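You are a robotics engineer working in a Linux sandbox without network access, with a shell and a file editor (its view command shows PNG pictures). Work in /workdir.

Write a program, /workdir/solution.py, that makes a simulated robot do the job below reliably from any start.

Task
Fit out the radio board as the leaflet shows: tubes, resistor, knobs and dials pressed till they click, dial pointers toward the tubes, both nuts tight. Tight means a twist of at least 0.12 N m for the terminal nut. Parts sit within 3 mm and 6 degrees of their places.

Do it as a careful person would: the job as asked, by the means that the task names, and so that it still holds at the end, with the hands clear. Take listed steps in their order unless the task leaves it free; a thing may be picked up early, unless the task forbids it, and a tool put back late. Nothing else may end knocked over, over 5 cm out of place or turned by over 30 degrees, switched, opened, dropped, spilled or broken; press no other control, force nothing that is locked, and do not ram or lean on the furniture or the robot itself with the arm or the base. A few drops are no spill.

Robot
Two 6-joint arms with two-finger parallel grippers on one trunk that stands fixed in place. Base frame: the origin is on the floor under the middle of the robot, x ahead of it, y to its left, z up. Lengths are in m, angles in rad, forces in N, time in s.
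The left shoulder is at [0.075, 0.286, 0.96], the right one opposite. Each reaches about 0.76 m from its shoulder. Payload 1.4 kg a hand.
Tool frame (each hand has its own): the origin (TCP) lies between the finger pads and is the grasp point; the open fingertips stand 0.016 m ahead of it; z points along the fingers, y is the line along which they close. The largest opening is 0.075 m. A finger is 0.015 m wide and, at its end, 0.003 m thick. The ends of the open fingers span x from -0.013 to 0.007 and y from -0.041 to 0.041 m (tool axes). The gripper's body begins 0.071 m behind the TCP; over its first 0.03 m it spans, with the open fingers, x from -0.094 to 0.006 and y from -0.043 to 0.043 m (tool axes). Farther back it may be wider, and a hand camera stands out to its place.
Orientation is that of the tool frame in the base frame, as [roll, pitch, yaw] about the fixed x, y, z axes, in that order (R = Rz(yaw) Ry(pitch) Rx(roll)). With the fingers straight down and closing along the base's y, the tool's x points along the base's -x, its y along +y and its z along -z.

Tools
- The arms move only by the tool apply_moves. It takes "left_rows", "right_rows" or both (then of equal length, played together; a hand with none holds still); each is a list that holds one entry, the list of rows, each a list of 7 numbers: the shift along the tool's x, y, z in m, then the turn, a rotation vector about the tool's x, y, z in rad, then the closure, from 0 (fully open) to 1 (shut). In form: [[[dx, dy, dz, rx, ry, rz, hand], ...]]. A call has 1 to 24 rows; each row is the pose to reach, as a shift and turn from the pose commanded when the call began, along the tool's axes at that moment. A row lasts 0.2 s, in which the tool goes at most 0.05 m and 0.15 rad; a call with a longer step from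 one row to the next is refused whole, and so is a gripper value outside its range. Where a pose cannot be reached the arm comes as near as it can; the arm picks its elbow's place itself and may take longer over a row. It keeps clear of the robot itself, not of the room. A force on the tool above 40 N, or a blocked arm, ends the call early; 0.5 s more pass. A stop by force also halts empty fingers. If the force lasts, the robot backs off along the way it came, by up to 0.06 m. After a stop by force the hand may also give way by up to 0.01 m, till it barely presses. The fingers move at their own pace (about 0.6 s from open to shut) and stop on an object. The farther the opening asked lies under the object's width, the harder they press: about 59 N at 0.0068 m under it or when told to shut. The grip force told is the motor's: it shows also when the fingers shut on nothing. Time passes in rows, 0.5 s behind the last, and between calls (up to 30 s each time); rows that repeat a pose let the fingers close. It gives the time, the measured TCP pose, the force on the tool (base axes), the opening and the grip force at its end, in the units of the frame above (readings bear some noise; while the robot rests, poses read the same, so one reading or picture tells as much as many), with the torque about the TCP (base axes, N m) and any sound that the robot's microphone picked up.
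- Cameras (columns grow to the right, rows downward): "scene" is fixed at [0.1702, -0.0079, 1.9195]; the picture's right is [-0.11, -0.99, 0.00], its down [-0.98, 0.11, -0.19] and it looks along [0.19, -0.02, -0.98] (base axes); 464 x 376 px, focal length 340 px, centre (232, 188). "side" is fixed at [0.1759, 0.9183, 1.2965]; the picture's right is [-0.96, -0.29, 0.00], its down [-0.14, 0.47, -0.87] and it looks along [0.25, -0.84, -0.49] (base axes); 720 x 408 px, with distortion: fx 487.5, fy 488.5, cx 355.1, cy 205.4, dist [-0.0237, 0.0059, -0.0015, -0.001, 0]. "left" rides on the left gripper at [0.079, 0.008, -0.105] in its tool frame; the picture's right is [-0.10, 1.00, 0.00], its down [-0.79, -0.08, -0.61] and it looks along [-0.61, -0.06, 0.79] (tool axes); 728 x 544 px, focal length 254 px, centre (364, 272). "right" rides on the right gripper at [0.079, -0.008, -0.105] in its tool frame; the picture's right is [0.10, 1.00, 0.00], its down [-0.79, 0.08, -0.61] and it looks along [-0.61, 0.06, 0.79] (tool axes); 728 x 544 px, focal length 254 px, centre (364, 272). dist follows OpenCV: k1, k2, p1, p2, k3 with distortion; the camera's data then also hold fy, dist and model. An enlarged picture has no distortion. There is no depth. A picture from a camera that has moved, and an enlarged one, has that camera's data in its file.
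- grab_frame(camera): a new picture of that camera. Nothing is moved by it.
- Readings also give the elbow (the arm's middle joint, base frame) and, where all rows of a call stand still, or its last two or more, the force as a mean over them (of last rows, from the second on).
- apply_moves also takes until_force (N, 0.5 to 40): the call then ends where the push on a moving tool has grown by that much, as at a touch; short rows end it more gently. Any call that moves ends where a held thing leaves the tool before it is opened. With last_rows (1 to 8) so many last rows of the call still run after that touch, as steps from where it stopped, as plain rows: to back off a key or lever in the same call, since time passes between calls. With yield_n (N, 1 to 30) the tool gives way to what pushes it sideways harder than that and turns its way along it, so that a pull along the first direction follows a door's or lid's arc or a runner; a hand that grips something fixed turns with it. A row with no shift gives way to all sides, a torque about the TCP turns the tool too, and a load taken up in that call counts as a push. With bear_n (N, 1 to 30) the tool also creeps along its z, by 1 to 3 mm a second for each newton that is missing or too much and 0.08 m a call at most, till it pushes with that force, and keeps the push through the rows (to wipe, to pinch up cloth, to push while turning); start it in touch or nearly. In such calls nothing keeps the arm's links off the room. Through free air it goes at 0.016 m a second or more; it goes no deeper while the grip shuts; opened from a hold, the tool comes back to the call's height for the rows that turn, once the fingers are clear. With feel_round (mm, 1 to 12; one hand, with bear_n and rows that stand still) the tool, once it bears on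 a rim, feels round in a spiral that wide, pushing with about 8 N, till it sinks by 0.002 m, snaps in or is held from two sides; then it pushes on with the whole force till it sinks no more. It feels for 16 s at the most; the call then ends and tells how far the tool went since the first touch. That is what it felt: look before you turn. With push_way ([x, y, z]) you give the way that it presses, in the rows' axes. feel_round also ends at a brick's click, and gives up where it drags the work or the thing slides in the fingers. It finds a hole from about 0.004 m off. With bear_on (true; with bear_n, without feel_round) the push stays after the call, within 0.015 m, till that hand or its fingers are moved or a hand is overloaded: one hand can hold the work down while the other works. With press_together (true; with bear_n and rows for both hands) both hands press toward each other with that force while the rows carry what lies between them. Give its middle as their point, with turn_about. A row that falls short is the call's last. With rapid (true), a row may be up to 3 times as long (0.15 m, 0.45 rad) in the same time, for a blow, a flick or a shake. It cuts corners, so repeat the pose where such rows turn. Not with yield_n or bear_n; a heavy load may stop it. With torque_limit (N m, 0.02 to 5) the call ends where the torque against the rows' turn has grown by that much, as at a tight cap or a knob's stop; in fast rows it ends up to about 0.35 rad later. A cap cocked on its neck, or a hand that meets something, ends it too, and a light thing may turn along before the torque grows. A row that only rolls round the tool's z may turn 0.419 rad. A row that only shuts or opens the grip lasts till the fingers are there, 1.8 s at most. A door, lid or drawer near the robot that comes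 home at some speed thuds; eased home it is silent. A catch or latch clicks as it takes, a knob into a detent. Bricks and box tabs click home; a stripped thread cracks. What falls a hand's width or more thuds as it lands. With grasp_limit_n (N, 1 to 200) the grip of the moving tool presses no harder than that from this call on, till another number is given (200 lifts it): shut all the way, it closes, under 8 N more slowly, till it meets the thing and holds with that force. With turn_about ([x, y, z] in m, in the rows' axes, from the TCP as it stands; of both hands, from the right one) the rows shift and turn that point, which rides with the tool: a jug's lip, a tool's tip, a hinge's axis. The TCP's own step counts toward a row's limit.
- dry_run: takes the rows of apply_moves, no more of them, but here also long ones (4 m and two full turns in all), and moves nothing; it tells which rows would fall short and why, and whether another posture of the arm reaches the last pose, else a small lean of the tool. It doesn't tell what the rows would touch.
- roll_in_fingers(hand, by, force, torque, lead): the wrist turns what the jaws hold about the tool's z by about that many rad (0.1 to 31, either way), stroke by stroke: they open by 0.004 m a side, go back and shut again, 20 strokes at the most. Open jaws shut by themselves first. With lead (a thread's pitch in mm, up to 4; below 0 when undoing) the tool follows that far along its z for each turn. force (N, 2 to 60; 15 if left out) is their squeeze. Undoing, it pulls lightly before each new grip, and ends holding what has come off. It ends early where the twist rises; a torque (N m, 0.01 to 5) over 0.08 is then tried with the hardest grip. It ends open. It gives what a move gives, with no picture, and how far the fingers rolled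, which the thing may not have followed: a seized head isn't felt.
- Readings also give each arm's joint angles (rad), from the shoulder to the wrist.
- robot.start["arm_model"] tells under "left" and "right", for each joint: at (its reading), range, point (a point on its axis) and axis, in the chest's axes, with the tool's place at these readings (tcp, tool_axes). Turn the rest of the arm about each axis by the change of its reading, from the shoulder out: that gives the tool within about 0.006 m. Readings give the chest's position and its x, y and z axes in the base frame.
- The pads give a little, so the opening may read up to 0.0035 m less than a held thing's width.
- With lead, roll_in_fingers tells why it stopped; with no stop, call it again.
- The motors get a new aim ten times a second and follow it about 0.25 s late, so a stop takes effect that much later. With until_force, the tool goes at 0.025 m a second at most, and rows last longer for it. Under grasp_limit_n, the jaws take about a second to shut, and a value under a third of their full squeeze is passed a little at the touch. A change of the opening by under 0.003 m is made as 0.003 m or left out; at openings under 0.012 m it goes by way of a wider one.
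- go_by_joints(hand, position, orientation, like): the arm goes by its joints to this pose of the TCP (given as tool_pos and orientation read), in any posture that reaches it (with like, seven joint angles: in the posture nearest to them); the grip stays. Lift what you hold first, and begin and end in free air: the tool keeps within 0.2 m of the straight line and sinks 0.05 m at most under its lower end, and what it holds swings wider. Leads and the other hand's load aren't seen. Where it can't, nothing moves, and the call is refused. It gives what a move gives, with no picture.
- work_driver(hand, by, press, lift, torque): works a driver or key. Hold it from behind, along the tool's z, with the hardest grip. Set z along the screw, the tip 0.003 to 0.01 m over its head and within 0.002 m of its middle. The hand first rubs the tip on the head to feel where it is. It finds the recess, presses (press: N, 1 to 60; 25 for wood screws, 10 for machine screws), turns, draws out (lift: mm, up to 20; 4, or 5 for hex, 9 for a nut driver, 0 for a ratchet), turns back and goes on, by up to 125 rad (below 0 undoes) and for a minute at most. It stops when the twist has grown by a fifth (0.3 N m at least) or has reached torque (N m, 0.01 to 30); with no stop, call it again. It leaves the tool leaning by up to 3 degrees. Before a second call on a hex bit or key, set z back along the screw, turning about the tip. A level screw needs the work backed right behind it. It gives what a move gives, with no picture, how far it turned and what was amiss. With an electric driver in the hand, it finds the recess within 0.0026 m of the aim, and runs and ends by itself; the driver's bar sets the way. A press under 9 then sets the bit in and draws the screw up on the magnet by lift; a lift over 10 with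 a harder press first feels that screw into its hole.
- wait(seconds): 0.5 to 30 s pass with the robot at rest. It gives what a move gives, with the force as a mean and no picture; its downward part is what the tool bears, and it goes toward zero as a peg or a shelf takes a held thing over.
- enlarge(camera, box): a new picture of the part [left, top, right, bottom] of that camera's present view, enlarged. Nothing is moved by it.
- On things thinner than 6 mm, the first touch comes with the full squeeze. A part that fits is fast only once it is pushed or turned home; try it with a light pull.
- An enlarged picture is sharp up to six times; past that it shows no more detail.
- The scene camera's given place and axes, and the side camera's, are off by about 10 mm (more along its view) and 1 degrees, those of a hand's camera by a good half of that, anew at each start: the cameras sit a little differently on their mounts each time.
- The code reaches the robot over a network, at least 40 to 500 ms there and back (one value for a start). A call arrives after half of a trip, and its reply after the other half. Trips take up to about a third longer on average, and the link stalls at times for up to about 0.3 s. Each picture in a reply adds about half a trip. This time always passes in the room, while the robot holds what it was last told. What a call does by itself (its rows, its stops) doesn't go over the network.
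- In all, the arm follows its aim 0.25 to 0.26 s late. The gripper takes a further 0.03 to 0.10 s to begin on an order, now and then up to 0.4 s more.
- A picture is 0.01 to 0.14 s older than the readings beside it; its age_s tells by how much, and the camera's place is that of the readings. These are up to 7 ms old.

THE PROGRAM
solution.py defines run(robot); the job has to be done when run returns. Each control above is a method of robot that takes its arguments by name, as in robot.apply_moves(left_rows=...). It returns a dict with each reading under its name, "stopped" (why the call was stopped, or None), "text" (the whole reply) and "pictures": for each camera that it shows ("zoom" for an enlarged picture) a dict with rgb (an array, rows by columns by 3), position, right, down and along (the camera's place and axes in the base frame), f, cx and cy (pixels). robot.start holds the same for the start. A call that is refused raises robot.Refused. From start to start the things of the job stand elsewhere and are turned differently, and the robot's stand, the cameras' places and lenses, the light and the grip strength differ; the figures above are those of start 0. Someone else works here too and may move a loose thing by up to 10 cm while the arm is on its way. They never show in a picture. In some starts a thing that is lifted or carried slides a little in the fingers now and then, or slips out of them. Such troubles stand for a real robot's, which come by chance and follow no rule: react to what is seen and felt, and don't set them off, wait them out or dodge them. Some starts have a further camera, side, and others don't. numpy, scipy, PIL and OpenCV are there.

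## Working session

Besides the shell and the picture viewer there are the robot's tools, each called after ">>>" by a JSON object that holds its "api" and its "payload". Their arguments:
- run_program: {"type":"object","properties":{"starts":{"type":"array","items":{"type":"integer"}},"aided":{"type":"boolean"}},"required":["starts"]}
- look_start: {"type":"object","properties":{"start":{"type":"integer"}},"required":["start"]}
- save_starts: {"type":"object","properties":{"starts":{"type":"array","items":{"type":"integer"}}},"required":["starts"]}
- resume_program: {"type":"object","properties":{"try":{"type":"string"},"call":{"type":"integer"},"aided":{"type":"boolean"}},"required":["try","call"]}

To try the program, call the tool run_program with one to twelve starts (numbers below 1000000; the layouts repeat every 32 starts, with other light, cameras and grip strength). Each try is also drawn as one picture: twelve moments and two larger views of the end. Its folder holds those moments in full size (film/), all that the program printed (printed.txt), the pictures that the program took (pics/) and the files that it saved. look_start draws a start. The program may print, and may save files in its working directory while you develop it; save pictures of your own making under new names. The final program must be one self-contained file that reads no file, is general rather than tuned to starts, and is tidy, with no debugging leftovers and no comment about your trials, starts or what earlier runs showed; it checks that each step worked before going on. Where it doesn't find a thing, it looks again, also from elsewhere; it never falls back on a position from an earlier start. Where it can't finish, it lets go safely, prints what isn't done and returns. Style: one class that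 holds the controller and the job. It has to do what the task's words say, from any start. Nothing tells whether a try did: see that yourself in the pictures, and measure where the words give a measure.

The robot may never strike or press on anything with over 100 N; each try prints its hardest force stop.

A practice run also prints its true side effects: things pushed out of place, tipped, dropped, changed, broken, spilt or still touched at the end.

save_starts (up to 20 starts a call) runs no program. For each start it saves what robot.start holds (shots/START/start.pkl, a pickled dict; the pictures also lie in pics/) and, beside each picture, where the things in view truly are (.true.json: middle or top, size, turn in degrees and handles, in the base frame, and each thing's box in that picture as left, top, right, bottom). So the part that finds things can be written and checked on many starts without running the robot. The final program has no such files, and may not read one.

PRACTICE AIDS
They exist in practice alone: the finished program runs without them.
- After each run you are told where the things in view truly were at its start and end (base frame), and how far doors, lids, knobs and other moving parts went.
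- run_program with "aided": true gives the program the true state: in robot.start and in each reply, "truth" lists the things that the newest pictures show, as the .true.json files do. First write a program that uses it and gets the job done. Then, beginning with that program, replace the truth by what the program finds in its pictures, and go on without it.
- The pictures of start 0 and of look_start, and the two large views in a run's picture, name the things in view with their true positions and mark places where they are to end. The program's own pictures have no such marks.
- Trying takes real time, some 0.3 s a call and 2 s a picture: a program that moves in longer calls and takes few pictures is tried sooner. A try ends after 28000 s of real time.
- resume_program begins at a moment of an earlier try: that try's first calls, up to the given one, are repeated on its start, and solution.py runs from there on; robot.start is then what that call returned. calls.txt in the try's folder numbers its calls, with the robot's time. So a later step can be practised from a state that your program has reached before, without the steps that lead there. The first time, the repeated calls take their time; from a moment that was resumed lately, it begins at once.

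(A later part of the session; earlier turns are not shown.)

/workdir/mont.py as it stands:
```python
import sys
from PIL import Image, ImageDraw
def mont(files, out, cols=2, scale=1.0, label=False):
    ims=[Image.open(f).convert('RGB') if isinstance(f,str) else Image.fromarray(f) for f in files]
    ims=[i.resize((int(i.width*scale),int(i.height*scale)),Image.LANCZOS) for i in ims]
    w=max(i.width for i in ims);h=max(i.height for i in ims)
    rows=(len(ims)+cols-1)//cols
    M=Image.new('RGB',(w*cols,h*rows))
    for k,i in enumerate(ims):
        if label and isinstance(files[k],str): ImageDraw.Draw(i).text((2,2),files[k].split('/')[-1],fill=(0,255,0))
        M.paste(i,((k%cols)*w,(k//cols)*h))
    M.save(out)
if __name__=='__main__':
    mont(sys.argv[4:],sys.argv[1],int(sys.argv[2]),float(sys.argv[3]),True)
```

```bash
cd /workdir; cat src/b_model.py
```

```text
# Colours are square roots of RGB. Shiny surfaces take any colour, so they have none.
BLACK, WHITE, CREAM = (0.25, 0.25, 0.25), (0.95, 0.92, 0.88), (0.9, 0.85, 0.72)
WOOD, MAHOGANY = (0.72, 0.62, 0.5), (0.55, 0.42, 0.38)
GREEN, RED, BLUE = (0.42, 0.65, 0.42), (0.8, 0.38, 0.36), (0.42, 0.52, 0.78)
SHINY = (np.nan,) * 3


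def turned(*outline):
    """Solid of revolution from nodes (radius mm, height mm, colour up to the next node)."""
    nodes = np.array([node[:2] for node in outline]) * MM
    return SimpleNamespace(nodes=nodes, colours=np.array([node[2] for node in outline[:-1]]),
                           radius=nodes[:, 0].max(), height=nodes[:, 1].max())


def outer_radius(solid, heights):
    rising = solid.nodes[:solid.nodes[:, 1].argmax() + 1]
    return np.interp(heights, rising[:, 1], rising[:, 0], left=0, right=0)


def solid_edges(solid, eye, backdrop, spacing=2 * MM):
    """Visible edges of a turned solid as rows of point, tangent and contrast (right minus left)."""
    nodes, colours = solid.nodes, solid.colours
    slopes = np.diff(nodes, axis=0)
    normals = unit(slopes[:, ::-1] * (1, -1))
    distance, bearing = np.hypot(eye[0], eye[1]), np.arctan2(eye[1], eye[0])
    rows = [np.zeros((0, 9))]
    for k in range(1, len(slopes)):
        radius, height = nodes[k]
        angle = np.linspace(0, 2 * np.pi, max(8, int(2 * np.pi * radius / spacing)), endpoint=False)
        below, above = normals[k - 1:k + 1] @ [distance * np.cos(angle - bearing) - radius,
                                               np.full_like(angle, eye[2] - height)] > 0
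        convex = slopes[k - 1, 0] * slopes[k, 1] > slopes[k - 1, 1] * slopes[k, 0]
        painted = not np.array_equal(colours[k - 1], colours[k], equal_nan=True)
        contrast = np.where(below[:, None], colours[k - 1], backdrop) - np.where(above[:, None], colours[k], backdrop)
        tangent = np.c_[-np.sin(angle), np.cos(angle), 0 * angle]
        ring = np.c_[radius * np.cos(angle), radius * np.sin(angle), height + 0 * angle, tangent, contrast]
        rows.append(ring[(below & above & painted) | ((below != above) & convex)])
    for k in np.flatnonzero(normals[:, 0] > 0.1):
        cosine = normals[k] @ (nodes[k] - (0, eye[2])) / (normals[k, 0] * distance + 1e-12)
        count = round(length(slopes[k]) / spacing)
        if abs(cosine) < 1 and count:
            radius, height = (nodes[k] + (np.arange(count)[:, None] + 0.5) / count * slopes[k]).T
            for side in (-1, 1):
                angle = bearing + side * np.arccos(cosine)
                out = np.array([np.cos(angle), np.sin(angle)])
                shared = np.r_[side * unit(np.r_[slopes[k, 0] * out, slopes[k, 1]]), backdrop - colours[k]]
                rows.append(np.c_[radius[:, None] * out, height, np.tile(shared, (count, 1))])
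    edges = np.vstack(rows)
    sight = edges[:, None, :3] + unit(eye - edges[:, :3])[:, None] * np.geomspace(0.002, 0.08, 14)[:, None]
    hidden = length(sight[..., :2]) < outer_radius(solid, sight[..., 2]) - 0.3 * MM
    return edges[~hidden.any(1)]


def outline_edges(corners, contrast, count=3):
    """Edges of a flat mark whose corners (mm) run counter-clockwise; contrast is outside minus inside."""
    corners = np.array(corners, float) * MM
    sides = np.roll(corners, -1, 0) - corners
    return np.array([np.r_[corner + side * share, unit(side), contrast] for corner, side in zip(corners, sides)
                     for share in np.linspace(0, 1, count + 2)[1:-1] if length(side) > 2 * MM])


def carry_edges(pose, edges):
    return np.c_[carry(pose, edges[:, :3]), edges[:, 3:6] @ pose[:3, :3].T, edges[:, 6:]]


# The board. Its frame lies in the middle of its top, x along it, y toward the tubes.
TABLE = 0.74
BOARD_TOP = 0.0225
SOCKET = turned((18.7, 4, MAHOGANY), (18.7, 19.8, CREAM), (15.2, 19.8, BLACK), (15.2, 4, BLACK))
WASHER = turned((8.2, 0, MAHOGANY), (8.2, 3.15, WHITE), (3, 3.15, WHITE))
COIL_BASE = {colour: turned((20.5, 9.7, CREAM), (18.14, 9.7, colour), (13.6, 9.7, CREAM), (0, 9.7, CREAM))
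             for colour in (GREEN, RED, BLUE)}
PIN_HOLE = turned((4, 9.7, CREAM), (2.3, 9.7, BLACK), (0, 9.7, BLACK))
FIXTURES = ([(SOCKET, x, 64) for x in (-140, -70, 0, 70, 140)]
            + [(COIL_BASE[GREEN], -105, 0), (COIL_BASE[RED], 0, 0), (COIL_BASE[BLUE], 105, 0)]
            + [(PIN_HOLE, x + pin, 0) for x in (-105, 0, 105) for pin in (-8, 8)]
            + [(WASHER, -113, -70), (WASHER, -50, -62), (WASHER, 50, -62), (WASHER, 113, -70)])
PRINT = np.subtract(MAHOGANY, WHITE)
POINTER_MARK = outline_edges([(0, 24.2, 0), (4, 32.8, 0), (-4, 32.8, 0)], PRINT)
TICK_MARK = outline_edges([(0.4, 26.5, 0), (0.4, 30, 0), (-0.4, 30, 0), (-0.4, 26.5, 0)], PRINT, 1)
MARKS = np.vstack([carry_edges(shift(x * MM, -62 * MM) @ turn(Z, 15 * DEG * k), TICK_MARK if k else POINTER_MARK)
                   for x in (-50, 50) for k in range(-5, 6)])


def board_edges(eye):
    return np.vstack([MARKS] + [carry_edges(shift(x * MM, y * MM), solid_edges(
        solid, eye - (x * MM, y * MM, 0), MAHOGANY, 4 * MM)) for solid, x, y in FIXTURES])


def project(view, points):
    """Picture coordinates of points; those behind the camera land far outside."""
    local = (points - view.pose[:3, 3]) @ view.pose[:3, :3]
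    return local[..., :2] / np.maximum(local[..., 2:], 1e-4) * view.focal + view.centre - 0.5


def sample(image, pixels):
    pixels = np.clip(pixels, -9, 9999).astype(np.float32)
    return cv2.remap(image, pixels[..., 0], pixels[..., 1], cv2.INTER_LINEAR)


def blur(image, sigma):
    return cv2.GaussianBlur(image, (0, 0), sigma)


def hide(view, points):
    """Mark what the hull of these points covers in the view as not to be used."""
    if ((points - view.pose[:3, 3]) @ view.pose[:3, 2]).min() > 0.005:
        hull = cv2.convexHull(np.clip(project(view, points), -2e4, 2e4).astype(np.int32))
        cv2.fillConvexPoly(view.clear, hull, 0)
        cv2.polylines(view.clear, [hull], True, 0, int(view.focal / 40))


def find_edges(view, edges, pose, reach):
    """Look across each edge for the best step in colour; gives gradients, offsets, strengths and noise."""
    rays = edges[:, :3] - (invert(pose) @ view.pose[:, 3])[:3]
    across = unit(np.cross(rays, edges[:, 3:6]))
    middle = project(view, carry(pose, edges[:, :3]))
    stride = (project(view, carry(pose, edges[:, :3] + across * 1e-4)) - middle) * 1e4
    usable = sample(view.clear, middle[None])[0] == 255 if len(edges) else np.zeros(0, bool)
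    if not usable.any():
        return np.zeros((0, 9))
    edges, across, middle, stride = edges[usable], across[usable], middle[usable], stride[usable]
    pixel = 1 / length(stride)
    reach = np.maximum(reach, 1.5 * pixel)
    step = np.maximum(reach / 10, 0.5 * pixel)
    offsets = step[:, None] * np.arange(-14, 15)
    image = blur(view.image, max(0.6, np.median(step / pixel)))
    profile = sample(image, middle[:, None] + offsets[..., None] * stride[:, None])
    change = profile[:, 4:] - profile[:, :-4]
    expected = (change * unit(np.nan_to_num(edges[:, None, 6:]))).sum(-1)
    response = np.where(np.isnan(edges[:, 6:7]), length(change), expected)
    before, here, after = response[:, :-2], response[:, 1:-1], response[:, 2:]
    offsets = offsets[:, 3:-3]
    merit = np.sqrt(np.clip(here, 0, None)) * np.exp(-0.5 * (offsets / reach[:, None]) ** 2)
    merit *= (here >= before) & (here > after)
    best = np.arange(len(edges)), merit.argmax(1)
    bend = np.minimum(before + after - 2 * here, -1e-9)
    offset = offsets[best] + step * np.clip(0.5 * (before - after) / bend, -1, 1)[best]
    strength = np.clip(here[best] / 0.1, 0, 1) ** 2 * (merit[best] > 0)
    return np.c_[across, np.cross(edges[:, :3], across), offset, strength, np.hypot(0.15 * MM, 0.4 * pixel)]


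def fit_edges(views, edges_for, pose, information, reaches):
    """Move a model onto its edges in the views, held near the first pose by the prior information.

    Gives the pose, the share of its edges that were found, their number and what they tell.
    """
    first = pose
    for reach in reaches:
        found = np.vstack([find_edges(view, edges_for((invert(pose) @ view.pose[:, 3])[:3]), pose, reach * MM)
                           for view in views])
        gradient, (offset, strength, noise) = found[:, :6], found[:, 6:].T
        moved, step = to_step(invert(first) @ pose), np.zeros(6)
        for share in (0.8, 0.5, 0.35, 0.25, 0.25):
            scale = np.maximum(share * reach * MM, 1.5 * noise)
            weight = strength / (1 + ((offset - gradient @ step) / scale) ** 2) ** 2 / (2 * noise) ** 2
            told = gradient.T @ (gradient * weight[:, None])
            step = np.linalg.solve(told + information, gradient.T @ (weight * offset) - information @ moved)
        pose = pose @ to_pose(step)
    agreeing = (strength * np.exp(-0.5 * ((offset - gradient @ step) / (1.5 * noise)) ** 2)).sum()
    return SimpleNamespace(pose=pose, share=agreeing / max(len(found), 10), count=agreeing, information=told)


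def certainty(*spreads):
    """Information matrix from the spreads of three shifts (mm) and three turns (degrees)."""
    return np.diag(1 / (np.array(spreads) * np.repeat([MM, DEG], 3)) ** 2)


# Maps of the table seen from above: rows run along x, columns along y.
CELL = 2.5 * MM
MAP_X, MAP_Y = np.meshgrid(np.arange(0.12, 0.88, CELL), np.arange(-0.72, 0.72, CELL), indexing="ij")


def map_pixels(view, height):
    return project(view, np.stack([MAP_X, MAP_Y, np.full_like(MAP_X, height)], -1))


def spot_board(view):
    """Likely board poses, best first: where its painted fixtures match the view as seen from above."""
    pixels = map_pixels(view, TABLE + BOARD_TOP + 0.01)
    clear = (sample(view.clear, pixels) == 255).astype(np.float32)[..., None]
    above = sample(view.image, pixels) * clear
    detail = blur((above - blur(above, 8) / (blur(clear, 8)[..., None] + 1e-3)) * clear, 1.2)
    energy = np.sqrt(blur((detail ** 2).sum(-1), 25) + 1e-3)
    matches = []
    for yaw in np.arange(0, 360, 4) * DEG:
        painting = np.full((141, 141, 3), MAHOGANY, np.float32)
        for solid, x, y in FIXTURES:
            row, column = 70 + (turn(Z, yaw) @ (x * MM, y * MM, 0, 1))[:2] / CELL
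            for (radius, _), colour in zip(solid.nodes, solid.colours):
                cv2.circle(painting, (int(column * 8), int(row * 8)), int(radius / CELL * 8), colour.tolist(), -1, 8, 3)
        template = blur(painting, 1.2) - blur(painting, 8)
        template += 3 * (template - template.mean(-1, keepdims=True))
        score = sum(cv2.filter2D(detail[..., k], -1, template[..., k]) for k in range(3)) / energy
        at = np.unravel_index(score.argmax(), score.shape)
        matches.append((score[at], shift(MAP_X[at], MAP_Y[at], TABLE + BOARD_TOP) @ turn(Z, yaw)))
    return [pose for _, pose in sorted(matches, key=lambda match: -match[0])[:6]]


def search_board(view, guesses):
    """Fit the board from rough guesses, shaking them a little until one fit is convincing."""
    shakes = np.random.default_rng(0).normal(size=(8, 6)) * np.repeat([4 * MM, 2.5 * DEG], 3) * (1, 1, 2, 1, 1, 0.3)
    best = None
    for shake in [np.zeros(6), *shakes]:
        for guess in guesses:
            fit = fit_edges([view], board_edges, guess @ to_pose(shake), certainty(15, 15, 15, 3, 3, 3),
                            (9, 7, 5, 4, 3, 2, 1.5, 1))
            if best is None or fit.count > best.count:
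                best = fit
            if best.share > 0.48 and best.count > 60:
                return best
    return best if best.share > 0.38 and best.count > 60 else None


def tool_pose(hand, angles, errors):
    """True tool pose of an arm with these errors at these motor angles."""
    bent = angles + errors[:6] + errors[6:12] * weight_torques(angles)
    return foot_pose(hand, errors) @ chain(bent)[-1]


def foot_pose(hand, errors):
    return shift(0.06, 0.3 * SIDE[hand], 0.96) @ to_pose(errors[12:18])


def camera_mount(hand, errors):
    return MOUNT[hand] @ to_pose(errors[18:24])


NO_ERRORS = np.zeros(24)


def block(pose, half_x, half_y, bottom, top, radius=0.0):
    """Obstacle: an upright box in the pose's frame, widened by a radius; a cylinder where the box is thin."""
    return invert(pose @ shift(z=(bottom + top) / 2)), np.array([half_x, half_y, (top - bottom) / 2]), radius


def distance_to(obstacles, points):
    nearest = points[..., 2] - TABLE
    low, high = points.reshape(-1, 3).min(0), points.reshape(-1, 3).max(0)
    for inverse, half, radius in obstacles:
        centre = invert(inverse)[:3, 3]
        if length(centre - np.clip(centre, low, high)) < length(half) + radius + 0.07:
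            beyond = abs(points @ inverse[:3, :3].T + inverse[:3, 3]) - half
            x, y, z = beyond[..., 0], beyond[..., 1], beyond[..., 2]
            side = np.hypot(np.maximum(x, 0), np.maximum(y, 0)) + np.minimum(np.maximum(x, y), 0) - radius
            outside = np.hypot(np.maximum(side, 0), np.maximum(z, 0))
            nearest = np.minimum(nearest, outside + np.minimum(np.maximum(side, z), 0))
    return nearest


# Balls that cover a finger (x, z, radius) and the rest of the hand (x, y, z, radius).
FINGER_BALLS = np.array([
    (4.5, 14.5, 1.6), (-5.5, 14.5, 1.6), (4, 8, 2.2), (-12, 7, 2.2), (3, 0, 3), (-7, 0, 3), (-19, 0, 3), (2, -9, 4),
    (-12, -11, 4), (-28, -9, 4), (1, -20, 5.5), (-19, -23, 6), (-38, -19, 5), (-1, -33, 8), (-30, -36, 8),
    (-52, -31, 6), (-4, -51, 11), (-25, -52, 11), (-48, -50, 11), (-70, -48, 10), (-91, -55, 10)]) * MM
HAND_BALLS = np.array(
    [(x, y, -75, 18) for x in (-80, -44, -8) for y in (-32, 0, 32)] + [(-44, 0, z, 34) for z in (-105, -135, -166)]
    + [(-84, 0, -100, 18), (0, 0, -113, 12), (28, 0, -114, 12), (56, 0, -115, 14), (88, 0, -117, 23)]) * MM
LINK_BALLS = {3: np.array([(0, 0, 0, 42), (-55, 0, 74, 38), (-55, 0, 35, 32)]) * MM,
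              2: np.array([(-60, 0, 185, 34), (-60, 0, 125, 34)]) * MM}


def hand_balls(width):
    x, z, radius = FINGER_BALLS.T
    return np.vstack([np.c_[x, side * (width / 2 + radius), z, radius] for side in (-1, 1)] + [HAND_BALLS])
```

```bash
cd /workdir; cat src/c_control.py; cat dev/tap.py dev/x1.py dev/lib.py dev/c2.py
```

```text
class Failed(Exception):
    """A step did not work out."""


class RadioBuilder:
    """Controller of both arms and the job they do."""

    def __init__(self, robot):
        self.robot = robot
        self.reply = robot.start
        self.random = np.random.default_rng(0)
        self.arms = {hand: SimpleNamespace(
            errors=NO_ERRORS, target=self.angles(hand), aim=None, sense=np.zeros(6), told_offsets=[],
            width=OPENING, held=None, grasp=None) for hand in SIDE}
        self.sightings = []
        self.board_history = []
        self.parts = []

    # Kinematics

    @property
    def board(self):
        x, y, yaw = self.board_history[-1]
        return shift(x, y, TABLE + BOARD_TOP) @ turn(Z, yaw)

    def angles(self, hand):
        q, mirror = self.reply[hand + "_joint angles"], -SIDE[hand]
        return np.array([mirror * q[0], q[1], q[3], q[4], mirror * (q[5] - np.pi / 2), mirror * q[6]])

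    def tool(self, hand, angles=None):
        return tool_pose(hand, self.angles(hand) if angles is None else angles, self.arms[hand].errors)

    def solve(self, hand, pose):
        """Motor angles that truly bring the tool to the pose; NaN where it is out of reach."""
        errors = self.arms[hand].errors
        angles = solve_chain(invert(foot_pose(hand, errors)) @ pose) - errors[:6]
        angles = angles - errors[6:12] * weight_torques(angles)
        return np.where(((angles > LOWEST) & (angles < HIGHEST)).all(-1)[..., None], angles, np.nan)

    # Motion

    def reset_aim(self, hand):
        """Give the arm a known command again; rows are relative to it."""
        arm = self.arms[hand]
        pose = tool_pose(hand, arm.target, NO_ERRORS)
        self.reply = self.robot.go_by_joints(hand=hand, position=pose[:3, 3].tolist(),
                                             orientation=Rotation.from_matrix(pose[:3, :3]).as_euler("xyz").tolist())
        arm.aim, arm.sense = arm.target, np.zeros(6)

    def play(self, hand, path, speed=1.0, width=None, push=None, **options):
        """Follow motor angles, leading each joint by its friction; push is the force on the work at the end."""
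        arm = self.arms[hand]
        arm.width = arm.width if width is None else width
        if arm.aim is None:
            self.reset_aim(hand)
        aims = []
        for target in path:
            arm.sense = np.clip(arm.sense + (target - arm.target) / (0.1 * DEG), -1, 1)
            arm.target = target
            aims.append(target + FRICTION_LAG * arm.sense)
        if push is not None:
            aims = aims + np.linspace(0, 1, len(aims) + 1)[1:, None] * push / STIFFNESS
        rows = [arm.aim]
        for aim in aims:
            step = to_step(invert(chain(rows[-1])[-1]) @ chain(aim)[-1])
            sweep = max(length(step[:3]) / 0.04, length(step[3:]) / 0.12, abs(aim - rows[-1]).max() / 0.12)
            rows += list(np.linspace(rows[-1], aim, int(sweep / speed) + 2)[1:])
        for first in range(1, len(rows), 24):
            steps = to_step(invert(chain(arm.aim)[-1]) @ chain(np.array(rows[first:first + 24]))[-1])
            closure = np.full(len(steps), np.clip(1 - arm.width / OPENING, 0, 1))
            self.reply = self.robot.apply_moves(**{hand + "_rows": [np.c_[steps, closure].tolist()]}, **options)
            arm.aim = rows[first + len(steps) - 1]
            if self.reply["stopped"]:
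                arm.aim = arm.target = self.angles(hand)
                raise Failed("the arm stopped: " + str(self.reply["stopped"]))

    def line(self, hand, start, end, spacing=8 * MM):
        """Motor angles along a straight move of the tool."""
        step = to_step(invert(start) @ end)
        count = int(max(length(step[:3]) / spacing, length(step[3:]) / 0.1)) + 1
        path = self.solve(hand, start @ to_pose(np.linspace(0, 1, count + 1)[1:, None] * step))
        if np.isnan(path).any():
            raise Failed("the way leads out of reach")
        return path

    # Looking

    def camera(self, hand, angles=None):
        return self.tool(hand, angles) @ camera_mount(hand, self.arms[hand].errors)

    def look(self, hand, points=None, box=None):
        """A view from a hand's camera, enlarged to just hold the given points."""
        arm, lens = self.arms[hand], self.robot.start["pictures"][hand]
        size = np.array(lens["rgb"].shape[1::-1])
        if points is not None:
            whole = SimpleNamespace(pose=self.camera(hand), focal=lens["f"], centre=np.array([lens["cx"], lens["cy"]]))
            pixels = np.clip(project(whole, points), 0, size)
            span = size * np.clip((np.ptp(pixels, axis=0) / size).max(), 1 / 6, 1)
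            corner = np.clip((pixels.min(0) + pixels.max(0) - span) / 2, 0, size - span)
            box = np.r_[corner, corner + span]
        if box is None:
            picture = self.robot.grab_frame(camera=hand)["pictures"][hand]
        else:
            picture = self.robot.enlarge(camera=hand, box=np.round(box, 2).tolist())["pictures"]["zoom"]
        told = shift(*picture["position"])
        told[:3, :3] = Rotation.from_matrix(np.array([picture[key] for key in ("right", "down", "along")]).T).as_matrix()
        # The told camera pose gives steadier motor angles than their readings, but for an offset.
        told = told @ invert(MOUNT[hand])
        arm.told_offsets.append((told - tool_pose(hand, self.angles(hand), NO_ERRORS))[:3, 3])
        angles = solve_chain(invert(foot_pose(hand, NO_ERRORS)) @ shift(*-np.mean(arm.told_offsets[-20:], 0)) @ told)
        angles = self.angles(hand) if np.isnan(angles).any() else angles
        view = SimpleNamespace(hand=hand, angles=angles, pose=self.camera(hand, angles), focal=picture["f"],
                               centre=np.array([picture["cx"], picture["cy"]]),
                               image=np.sqrt(picture["rgb"].astype(np.float32) / 255 + 0.01),
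                               clear=np.zeros(picture["rgb"].shape[:2], np.uint8))
        view.clear[3:-3, 3:-3] = 255
        for corners in finger_corners(self.reply[hand + "_width"]) + [BODY]:
            hide(view, carry(self.tool(hand, angles), corners))
        return view

    # Calibration

    def remember_board(self, view, fit):
        """Keep a sighting of the board, weighed by what its edges tell and by the joints' play."""
        nudged = self.camera(view.hand, view.angles + np.eye(6) * 0.08 * DEG)
        play = to_step(invert(fit.pose) @ view.pose @ invert(nudged) @ fit.pose)
        spread = (np.linalg.inv(fit.information + certainty(50, 50, 50, 20, 20, 20)) + play.T @ play
                  + np.linalg.inv(certainty(0.2, 0.2, 0.2, 0.04, 0.04, 0.04)))
        self.sightings.append((view.hand, view.angles, invert(fit.pose) @ view.pose,
                               np.linalg.inv(np.linalg.cholesky(spread)), len(self.board_history) - 1))

    def calibrate(self):
        """Fit both arms' errors and the board's places to all sightings."""
        groups = {hand: [np.array(column) for column in zip(*[s[1:] for s in self.sightings if s[0] == hand])]
                  for hand in SIDE}

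        def misfit(values):
            scaled, places = values[:48].reshape(2, 24), values[48:].reshape(-1, 3)
            boards = shift(places[:, 0], places[:, 1], TABLE + BOARD_TOP) @ turn(Z, places[:, 2])
            misses = [scaled.ravel()]
            for hand, errors in zip(SIDE, scaled * ARM_SPREAD):
                if groups[hand]:
                    angles, seen, weight, place = groups[hand]
                    cameras = tool_pose(hand, angles, errors) @ camera_mount(hand, errors)
                    misses.append((weight @ to_step(seen @ invert(cameras) @ boards[place])[..., None]).ravel())
            return np.concatenate(misses)

        guess = np.concatenate([arm.errors / ARM_SPREAD for arm in self.arms.values()] + self.board_history)
        values = least_squares(misfit, guess, loss="soft_l1", f_scale=2.5, x_scale="jac", ftol=1e-4).x
        for arm, scaled in zip(self.arms.values(), values[:48].reshape(2, 24)):
            arm.errors = scaled * ARM_SPREAD
        self.board_history = list(values[48:].reshape(-1, 3))


import pickle, time, os, sys
np.set_printoptions(precision=2, suppress=True, linewidth=200)
def S(T): return to_step(T) / np.repeat([MM, DEG], 3)
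class Tap:
    def __init__(s, robot):
        s._r = robot; s.start = robot.start; s.Refused = robot.Refused; s.n = 0; s.log = []; s.truth = robot.start.get('truth')
    def __getattr__(s, name):
        def call(**kw):
            s.n += 1
            r = getattr(s._r, name)(**kw)
            s.log.append(dict(n=s.n, name=name, kw=kw, reply={k: v for k, v in r.items() if k != 'pictures'},
                              pics={k: {a: b for a, b in p.items() if a != 'rgb'} for k, p in (r.get('pictures') or {}).items()}))
            if r.get('truth'): s.truth = r['truth']
            return r
        return call
OUT=[]
def out(*a): OUT.append(a if a[1].__class__ is not str else (0,np.zeros(3)))
def run(robot):
    tap = Tap(robot); b = RadioBuilder(tap); views = []
    def go(h, T):
        a = b.solve(h, T)
        if np.isnan(a).any(): print('unreachable', h, S(T)); return False
        b.play(h, [a], width=0.0); return True
    def park(h): go(h, shift(.21, .3 * SIDE[h], 1.0) @ pointing(0, 0))
    def look(h, tag, **kw):
        v = b.look(h, **kw); views.append(dict(n=tap.n, tag=tag, hand=h, angles=v.angles, read=b.angles(h), target=b.arms[h].target)); return v
    FIX = np.array([(x, y, 10) for _, x, y in FIXTURES]) * MM
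    try:
        for h in SIDE: park(h)
        for h in SIDE:
            s = SIDE[h]
            go(h, shift(.36, .08 * s, .98) @ pointing(-.2 * s, .12))
            v = look(h, 'first', box=[80, 0, 648, 424])
            f = search_board(v, spot_board(v))
            out(h, 'first', S(f.pose), f.share, f.count)
            if not b.board_history: b.board_history.append(np.r_[f.pose[:2, 3], np.arctan2(f.pose[1, 0], f.pose[0, 0])])
            b.remember_board(v, f); b.calibrate()
            n = 4000; r = b.random.uniform
            P = shift(b.board[0, 3] + r(-.2, .08, n), b.board[1, 3] + r(-.25, .25, n), r(.9, .99, n))
            T = P @ pointing(np.arctan2(P[:, 1, 3] - .3 * s, P[:, 0, 3] - .06) + r(-1.2, 1.2, n), r(-.1, .9, n), r(-1.8, 1.8, n))
            A = b.solve(h, T); ok = ~np.isnan(A).any(1) & (P[:, 0, 3] > .27)
            L = carry(invert(T @ MOUNT[h]), carry(b.board, FIX)); uv = L[..., :2] / L[..., 2:]
            ok &= (((abs(uv[..., 0]) < 1.3) & (uv[..., 1] > -1) & (uv[..., 1] < np.minimum(.35, abs(uv[..., 0]) * 2 - .2)) & (L[..., 2] > 0) & (length(L) < .33)).mean(1) > .7)
            ok &= (carry(T, hand_balls(0)[:, :3])[..., 2].min(1) > .875) & (abs(P[:, 1, 3]) < .26) & (A[:, 2] > .6)
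            A = A[ok]; seen = [v.angles]; chosen = []
            for k in range(6):
                d = length((A[:, None] - np.array(seen)) * [2, 1.5, 1, 1, 1, .7]).min(1)
                a = A[np.argmax(np.where(d < (1.0 if k == 0 else 9), d, 0))]; seen.append(a); chosen.append(a)
            for a in chosen:
                b.play(h, [a]); v = look(h, 'cal', points=carry(b.board, np.array(grid((-.17, .17), (-.09, .09), (0,))).T))
                f = search_board(v, [b.board]) or search_board(v, spot_board(v))
                if f is None: print('lost'); continue
                c = invert(b.board) @ f.pose; t = b.tool(h, v.angles)
                out(h, S(invert(t) @ f.pose @ invert(b.board) @ t), round(f.share, 2), round(f.count))
                b.remember_board(v, f); b.calibrate()
            for x, y, hd, lean in ((.28, .14, -.3, 0), (.45, .06, -.45, .4), (.53, .26, -.1, .42), (.48, .32, .7, .3), (.45, .30, 0, .15), (.33, .33, .9, .05), (.3, .3, .1, 0)):
                if go(h, shift(x, y * s, .98) @ pointing(hd * s, lean)):
                    look(h, 'survey', box=[110, 0, 618, 380])
            park(h)
        tap.grab_frame(camera='scene')
        print('board', b.board_history, [round(float(length(o[1][:3])), 1) for o in OUT])
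        for h in SIDE:
            e = b.arms[h].errors; (h, e[:12] / DEG, e[12:] / np.repeat([MM, DEG, MM, DEG], 3))
    finally:
        pickle.dump(dict(log=tap.log, views=views, arms=b.arms, board=b.board_history, sightings=b.sightings), open('log.pkl', 'wb'))
import sys,glob,pickle,time,json
sys.path[:0]=['/workdir']
for _f in sorted(glob.glob('/workdir/src/[a-y]_*.py')): exec(compile(open(_f).read(),_f,'exec'))
exec(open('/workdir/dev/tap.py').read())
from mont import mont
def load(run):
    d=glob.glob(f'/workdir/runs/{run}')[0];D=pickle.load(open(d+'/log.pkl','rb'))
    F=sorted((f for f in glob.glob(d+'/pics/*.png') if not f.split('/')[-1].startswith('000')),key=lambda f:int(f.split('/')[-1].split('_')[0]))
    P=[e for e in D['log'] if e['pics']]
    assert len(F)==len(P),(len(F),len(P))
    for e,f in zip(P,F): e['file']=f
    D['by']={e['n']:e for e in D['log']};return D
def rgb(f): return cv2.cvtColor(cv2.imread(f),cv2.COLOR_BGR2RGB)
import sys,pickle,time;sys.path[:0]=['/workdir/src','/workdir']
exec(open('/workdir/src/a_head.py').read()+open('/workdir/src/b_model.py').read())
from mont import mont
np.set_printoptions(precision=2,suppress=True,linewidth=170)
def mkview(h,c,w=.075):
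    given=np.eye(4);given[:3,:3]=Rotation.from_matrix(np.array([c['right'],c['down'],c['along']]).T).as_matrix();given[:3,3]=c['position']
    v=SimpleNamespace(image=np.sqrt(c['rgb'].astype(np.float32)/255+.01),focal=c['f'],centre=np.array([c['cx'],c['cy']]),pose=given,clear=np.zeros(c['rgb'].shape[:2],np.uint8))
    v.clear[3:-3,3:-3]=255
    T=given@invert(MOUNT[h]);v.angles=solve_chain(invert(foot_pose(h,NO_ERRORS))@T)
    for P in finger_corners(w)+[BODY]: hide(v,carry(T,P))
    return v
def draw(v,E,pose,s=1):
    im=(np.clip(v.image,0,1)*255).astype(np.uint8);im[v.clear==0]//=2
    for u in project(v,carry(pose,E[:,:3])): cv2.circle(im,tuple((u*8).clip(-1e5,1e5).astype(int).tolist()),6,(0,255,0),-1,cv2.LINE_AA,3)
    return im
if __name__=='__main__':
  ims=[]
  for s in(0,6,7):
    L=pickle.load(open(f'/workdir/runs/006_start{s}/log.pkl','rb'))
    for h in('left','right'):
        V=[mkview(h,e['c']) for e in L if e['kind']=='pic' and e['h']==h]
        V.sort(key=lambda v:-v.pose[2,3])
        for v in V[:12]:
            t=time.time();B=spot_board(v,np.arange(0,360,4)*DEG);t1=time.time()
            f=fit_edges([v],board_edges,B,certainty(20,20,20,4,4,4),(10,8,6,5,4,3,2,1.5,1))
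            print(s,h,v.pose[2,3].round(2),to_step(B)/([MM]*3+[DEG]*3),to_step(f.pose)/([MM]*3+[DEG]*3),round(f.share,2),round(f.count),round(t1-t,2),round(time.time()-t1,2))
            if f.share<.5: ims.append(draw(v,board_edges((invert(f.pose)@v.pose[:,3])[:3]),f.pose))
  mont(ims,'/workdir/tmp/m1.png',3,.75)
```

View /workdir/start0/pics/000_scene.png

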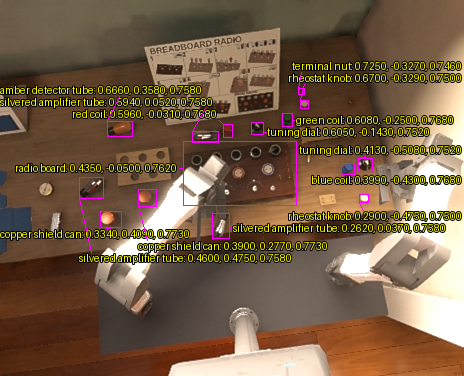

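View /workdir/start0/pics/000_side.png

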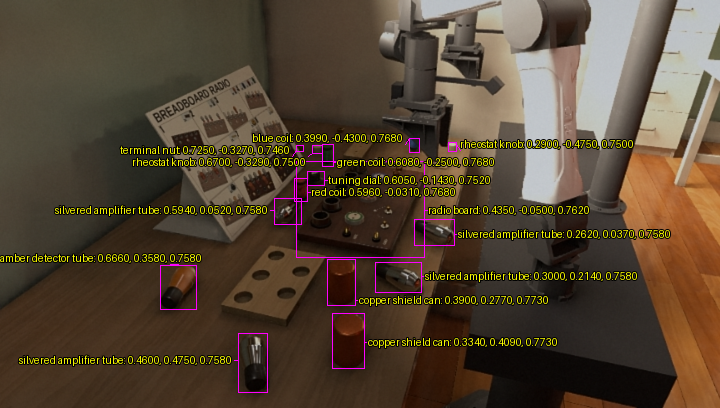

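```bash
cd /workdir; cat truth.py mont.py; cat shots/0/pics/*scene*.true.json | head -c 5000; ls runs/013_start18/pics runs/005_start0/pics | head -80
```

```text
import json,glob
def things(i):
    T=[]
    for f in glob.glob(f'/workdir/shots/{i}/pics/*.true.json'):
        for t in json.load(open(f))['things']:
            if not any(u['name']==t['name'] and u['centre']==t['centre'] for u in T): T.append(t)
    return T
import sys
from PIL import Image, ImageDraw
def mont(files, out, cols=2, scale=1.0, label=False):
    ims=[Image.open(f).convert('RGB') if isinstance(f,str) else Image.fromarray(f) for f in files]
    ims=[i.resize((int(i.width*scale),int(i.height*scale)),Image.LANCZOS) for i in ims]
    w=max(i.width for i in ims);h=max(i.height for i in ims)
    rows=(len(ims)+cols-1)//cols
    M=Image.new('RGB',(w*cols,h*rows))
    for k,i in enumerate(ims):
        if label and isinstance(files[k],str): ImageDraw.Draw(i).text((2,2),files[k].split('/')[-1],fill=(0,255,0))
        M.paste(i,((k%cols)*w,(k//cols)*h))
    M.save(out)
if __name__=='__main__':
    mont(sys.argv[4:],sys.argv[1],int(sys.argv[2]),float(sys.argv[3]),True)
{"time_s": 0.0, "things": [{"name": "radio board", "centre": [0.435, -0.05, 0.762], "size": [0.38, 0.2, 0.044], "yaw": -90.0, "tilt": 0, "foot_top_z": [0.74, 0.784], "box": [183, 141, 296, 205]}, {"name": "green coil", "centre": [0.608, -0.25, 0.768], "size": [0.03, 0.03, 0.056], "yaw": -116.0, "tilt": 0, "foot_top_z": [0.74, 0.796], "box": [282, 113, 292, 126]}, {"name": "red coil", "centre": [0.596, -0.031, 0.768], "size": [0.03, 0.03, 0.056], "yaw": 5.0, "tilt": 0, "foot_top_z": [0.74, 0.796], "box": [223, 124, 232, 137]}, {"name": "blue coil", "centre": [0.399, -0.43, 0.768], "size": [0.03, 0.03, 0.056], "yaw": -20.0, "tilt": 0, "foot_top_z":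 [0.74, 0.796], "box": [341, 163, 354, 174]}, {"name": "copper shield can", "centre": [0.334, 0.409, 0.773], "size": [0.049, 0.049, 0.066], "yaw": -88.0, "tilt": 0, "foot_top_z": [0.74, 0.806], "box": [100, 211, 121, 227]}, {"name": "copper shield can", "centre": [0.39, 0.277, 0.773], "size": [0.049, 0.049, 0.066], "yaw": -152.0, "tilt": 0, "foot_top_z": [0.74, 0.806], "box": [138, 189, 156, 206]}, {"name": "silvered amplifier tube", "centre": [0.594, 0.052, 0.758], "size": [0.038, 0.038, 0.09], "yaw": -160.0, "tilt": 86, "foot_top_z": [0.732, 0.784], "box": [192, 131, 218, 142]}, {"name": "silvered amplifier tube", "centre": [0.3, 0.214, 0.758], "size": [0.038, 0.038, 0.09], "yaw": -92.0, "tilt": 86, "foot_top_z": [0.732, 0.784]}, {"name": "silvered amplifier tube", "centre": [0.46, 0.475, 0.758], "size": [0.038, 0.038, 0.09], "yaw": 54.0, "tilt": 86, "foot_top_z": [0.732, 0.784], "box": [79, 177, 103, 198]}, {"name": "amber detector tube", "centre": [0.666, 0.358, 0.758], "size": [0.038, 0.038, 0.09], "yaw": 30.0, "tilt": 86, "foot_top_z": [0.732, 0.784], "box": [107, 121, 132, 136]}, {"name": "silvered amplifier tube", "centre": [0.262, 0.037, 0.758], "size": [0.038, 0.038, 0.09], "yaw": -97.0, "tilt": 86, "foot_top_z": [0.732, 0.784], "box": [212, 213, 229, 238]}, {"name": "tuning dial", "centre": [0.605, -0.143, 0.752], "size": [0.048, 0.048, 0.024], "yaw": 125.0, "tilt": 0, "foot_top_z": [0.74, 0.764], "box": [251, 122, 263, 134]}, {"name": "tuning dial", "centre": [0.413, -0.508, 0.752], "size": [0.048, 0.048, 0.024], "yaw": 104.0, "tilt": 0, "foot_top_z": [0.74, 0.764], "box": [358, 158, 372, 171]}, {"name": "rheostat knob", "centre": [0.67, -0.329, 0.75], "size": [0.025, 0.025, 0.02], "yaw": -115.0, "tilt": 0, "foot_top_z": [0.74, 0.759], "box": [300, 100, 308,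 108]}, {"name": "rheostat knob", "centre": [0.29, -0.475, 0.75], "size": [0.025, 0.025, 0.02], "yaw": -32.0, "tilt": 0, "foot_top_z": [0.74, 0.759], "box": [359, 194, 368, 202]}, {"name": "terminal nut", "centre": [0.725, -0.327, 0.746], "size": [0.023, 0.023, 0.013], "yaw": -146.0, "tilt": 0, "foot_top_z": [0.74, 0.753], "box": [298, 88, 304, 94]}]}runs/005_start0/pics:
000_left.json
000_left.png
000_right.json
000_right.png
000_scene.json
000_scene.png
000_side.json
000_side.png
003_scene.json
003_scene.png
004_zoom.json
004_zoom.png
005_zoom.json
005_zoom.png
006_zoom.json
006_zoom.png
008_left.json
008_left.png
009_zoom.json
009_zoom.png
010_zoom.json
010_zoom.png
012_zoom.json
012_zoom.png
013_zoom.json
013_zoom.png
014_zoom.json
014_zoom.png
015_zoom.json
015_zoom.png
016_zoom.json
016_zoom.png
017_zoom.json
017_zoom.png
021_right.json
021_right.png
022_zoom.json
022_zoom.png
023_zoom.json
023_zoom.png
024_zoom.json
024_zoom.png
025_zoom.json
025_zoom.png
026_zoom.json
026_zoom.png
028_zoom.json
028_zoom.png
029_zoom.json
029_zoom.png
031_right.json
031_right.png
032_zoom.json
032_zoom.png
033_zoom.json
033_zoom.png
034_zoom.json
034_zoom.png
036_zoom.json
036_zoom.png
037_scene.json
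037_scene.png
038_zoom.json
038_zoom.png

runs/013_start18/pics:
000_left.json
000_left.png
000_right.json
000_right.png
000_scene.json
000_scene.png
000_side.json
000_side.png
007_zoom.json
007_zoom.png
```

```bash
cd /workdir; python mont.py tmp/m1.png 3 0.7 runs/005_start0/pics/0{08,09,10,12,13,14,15,16,17}_*.png; python mont.py tmp/m2.png 3 0.7 runs/005_start0/pics/0{22,23,24,25,26,28,29,32,33,34,36}_*.png runs/013_start18/pics/007_zoom.png
```

```text
(no output)
```

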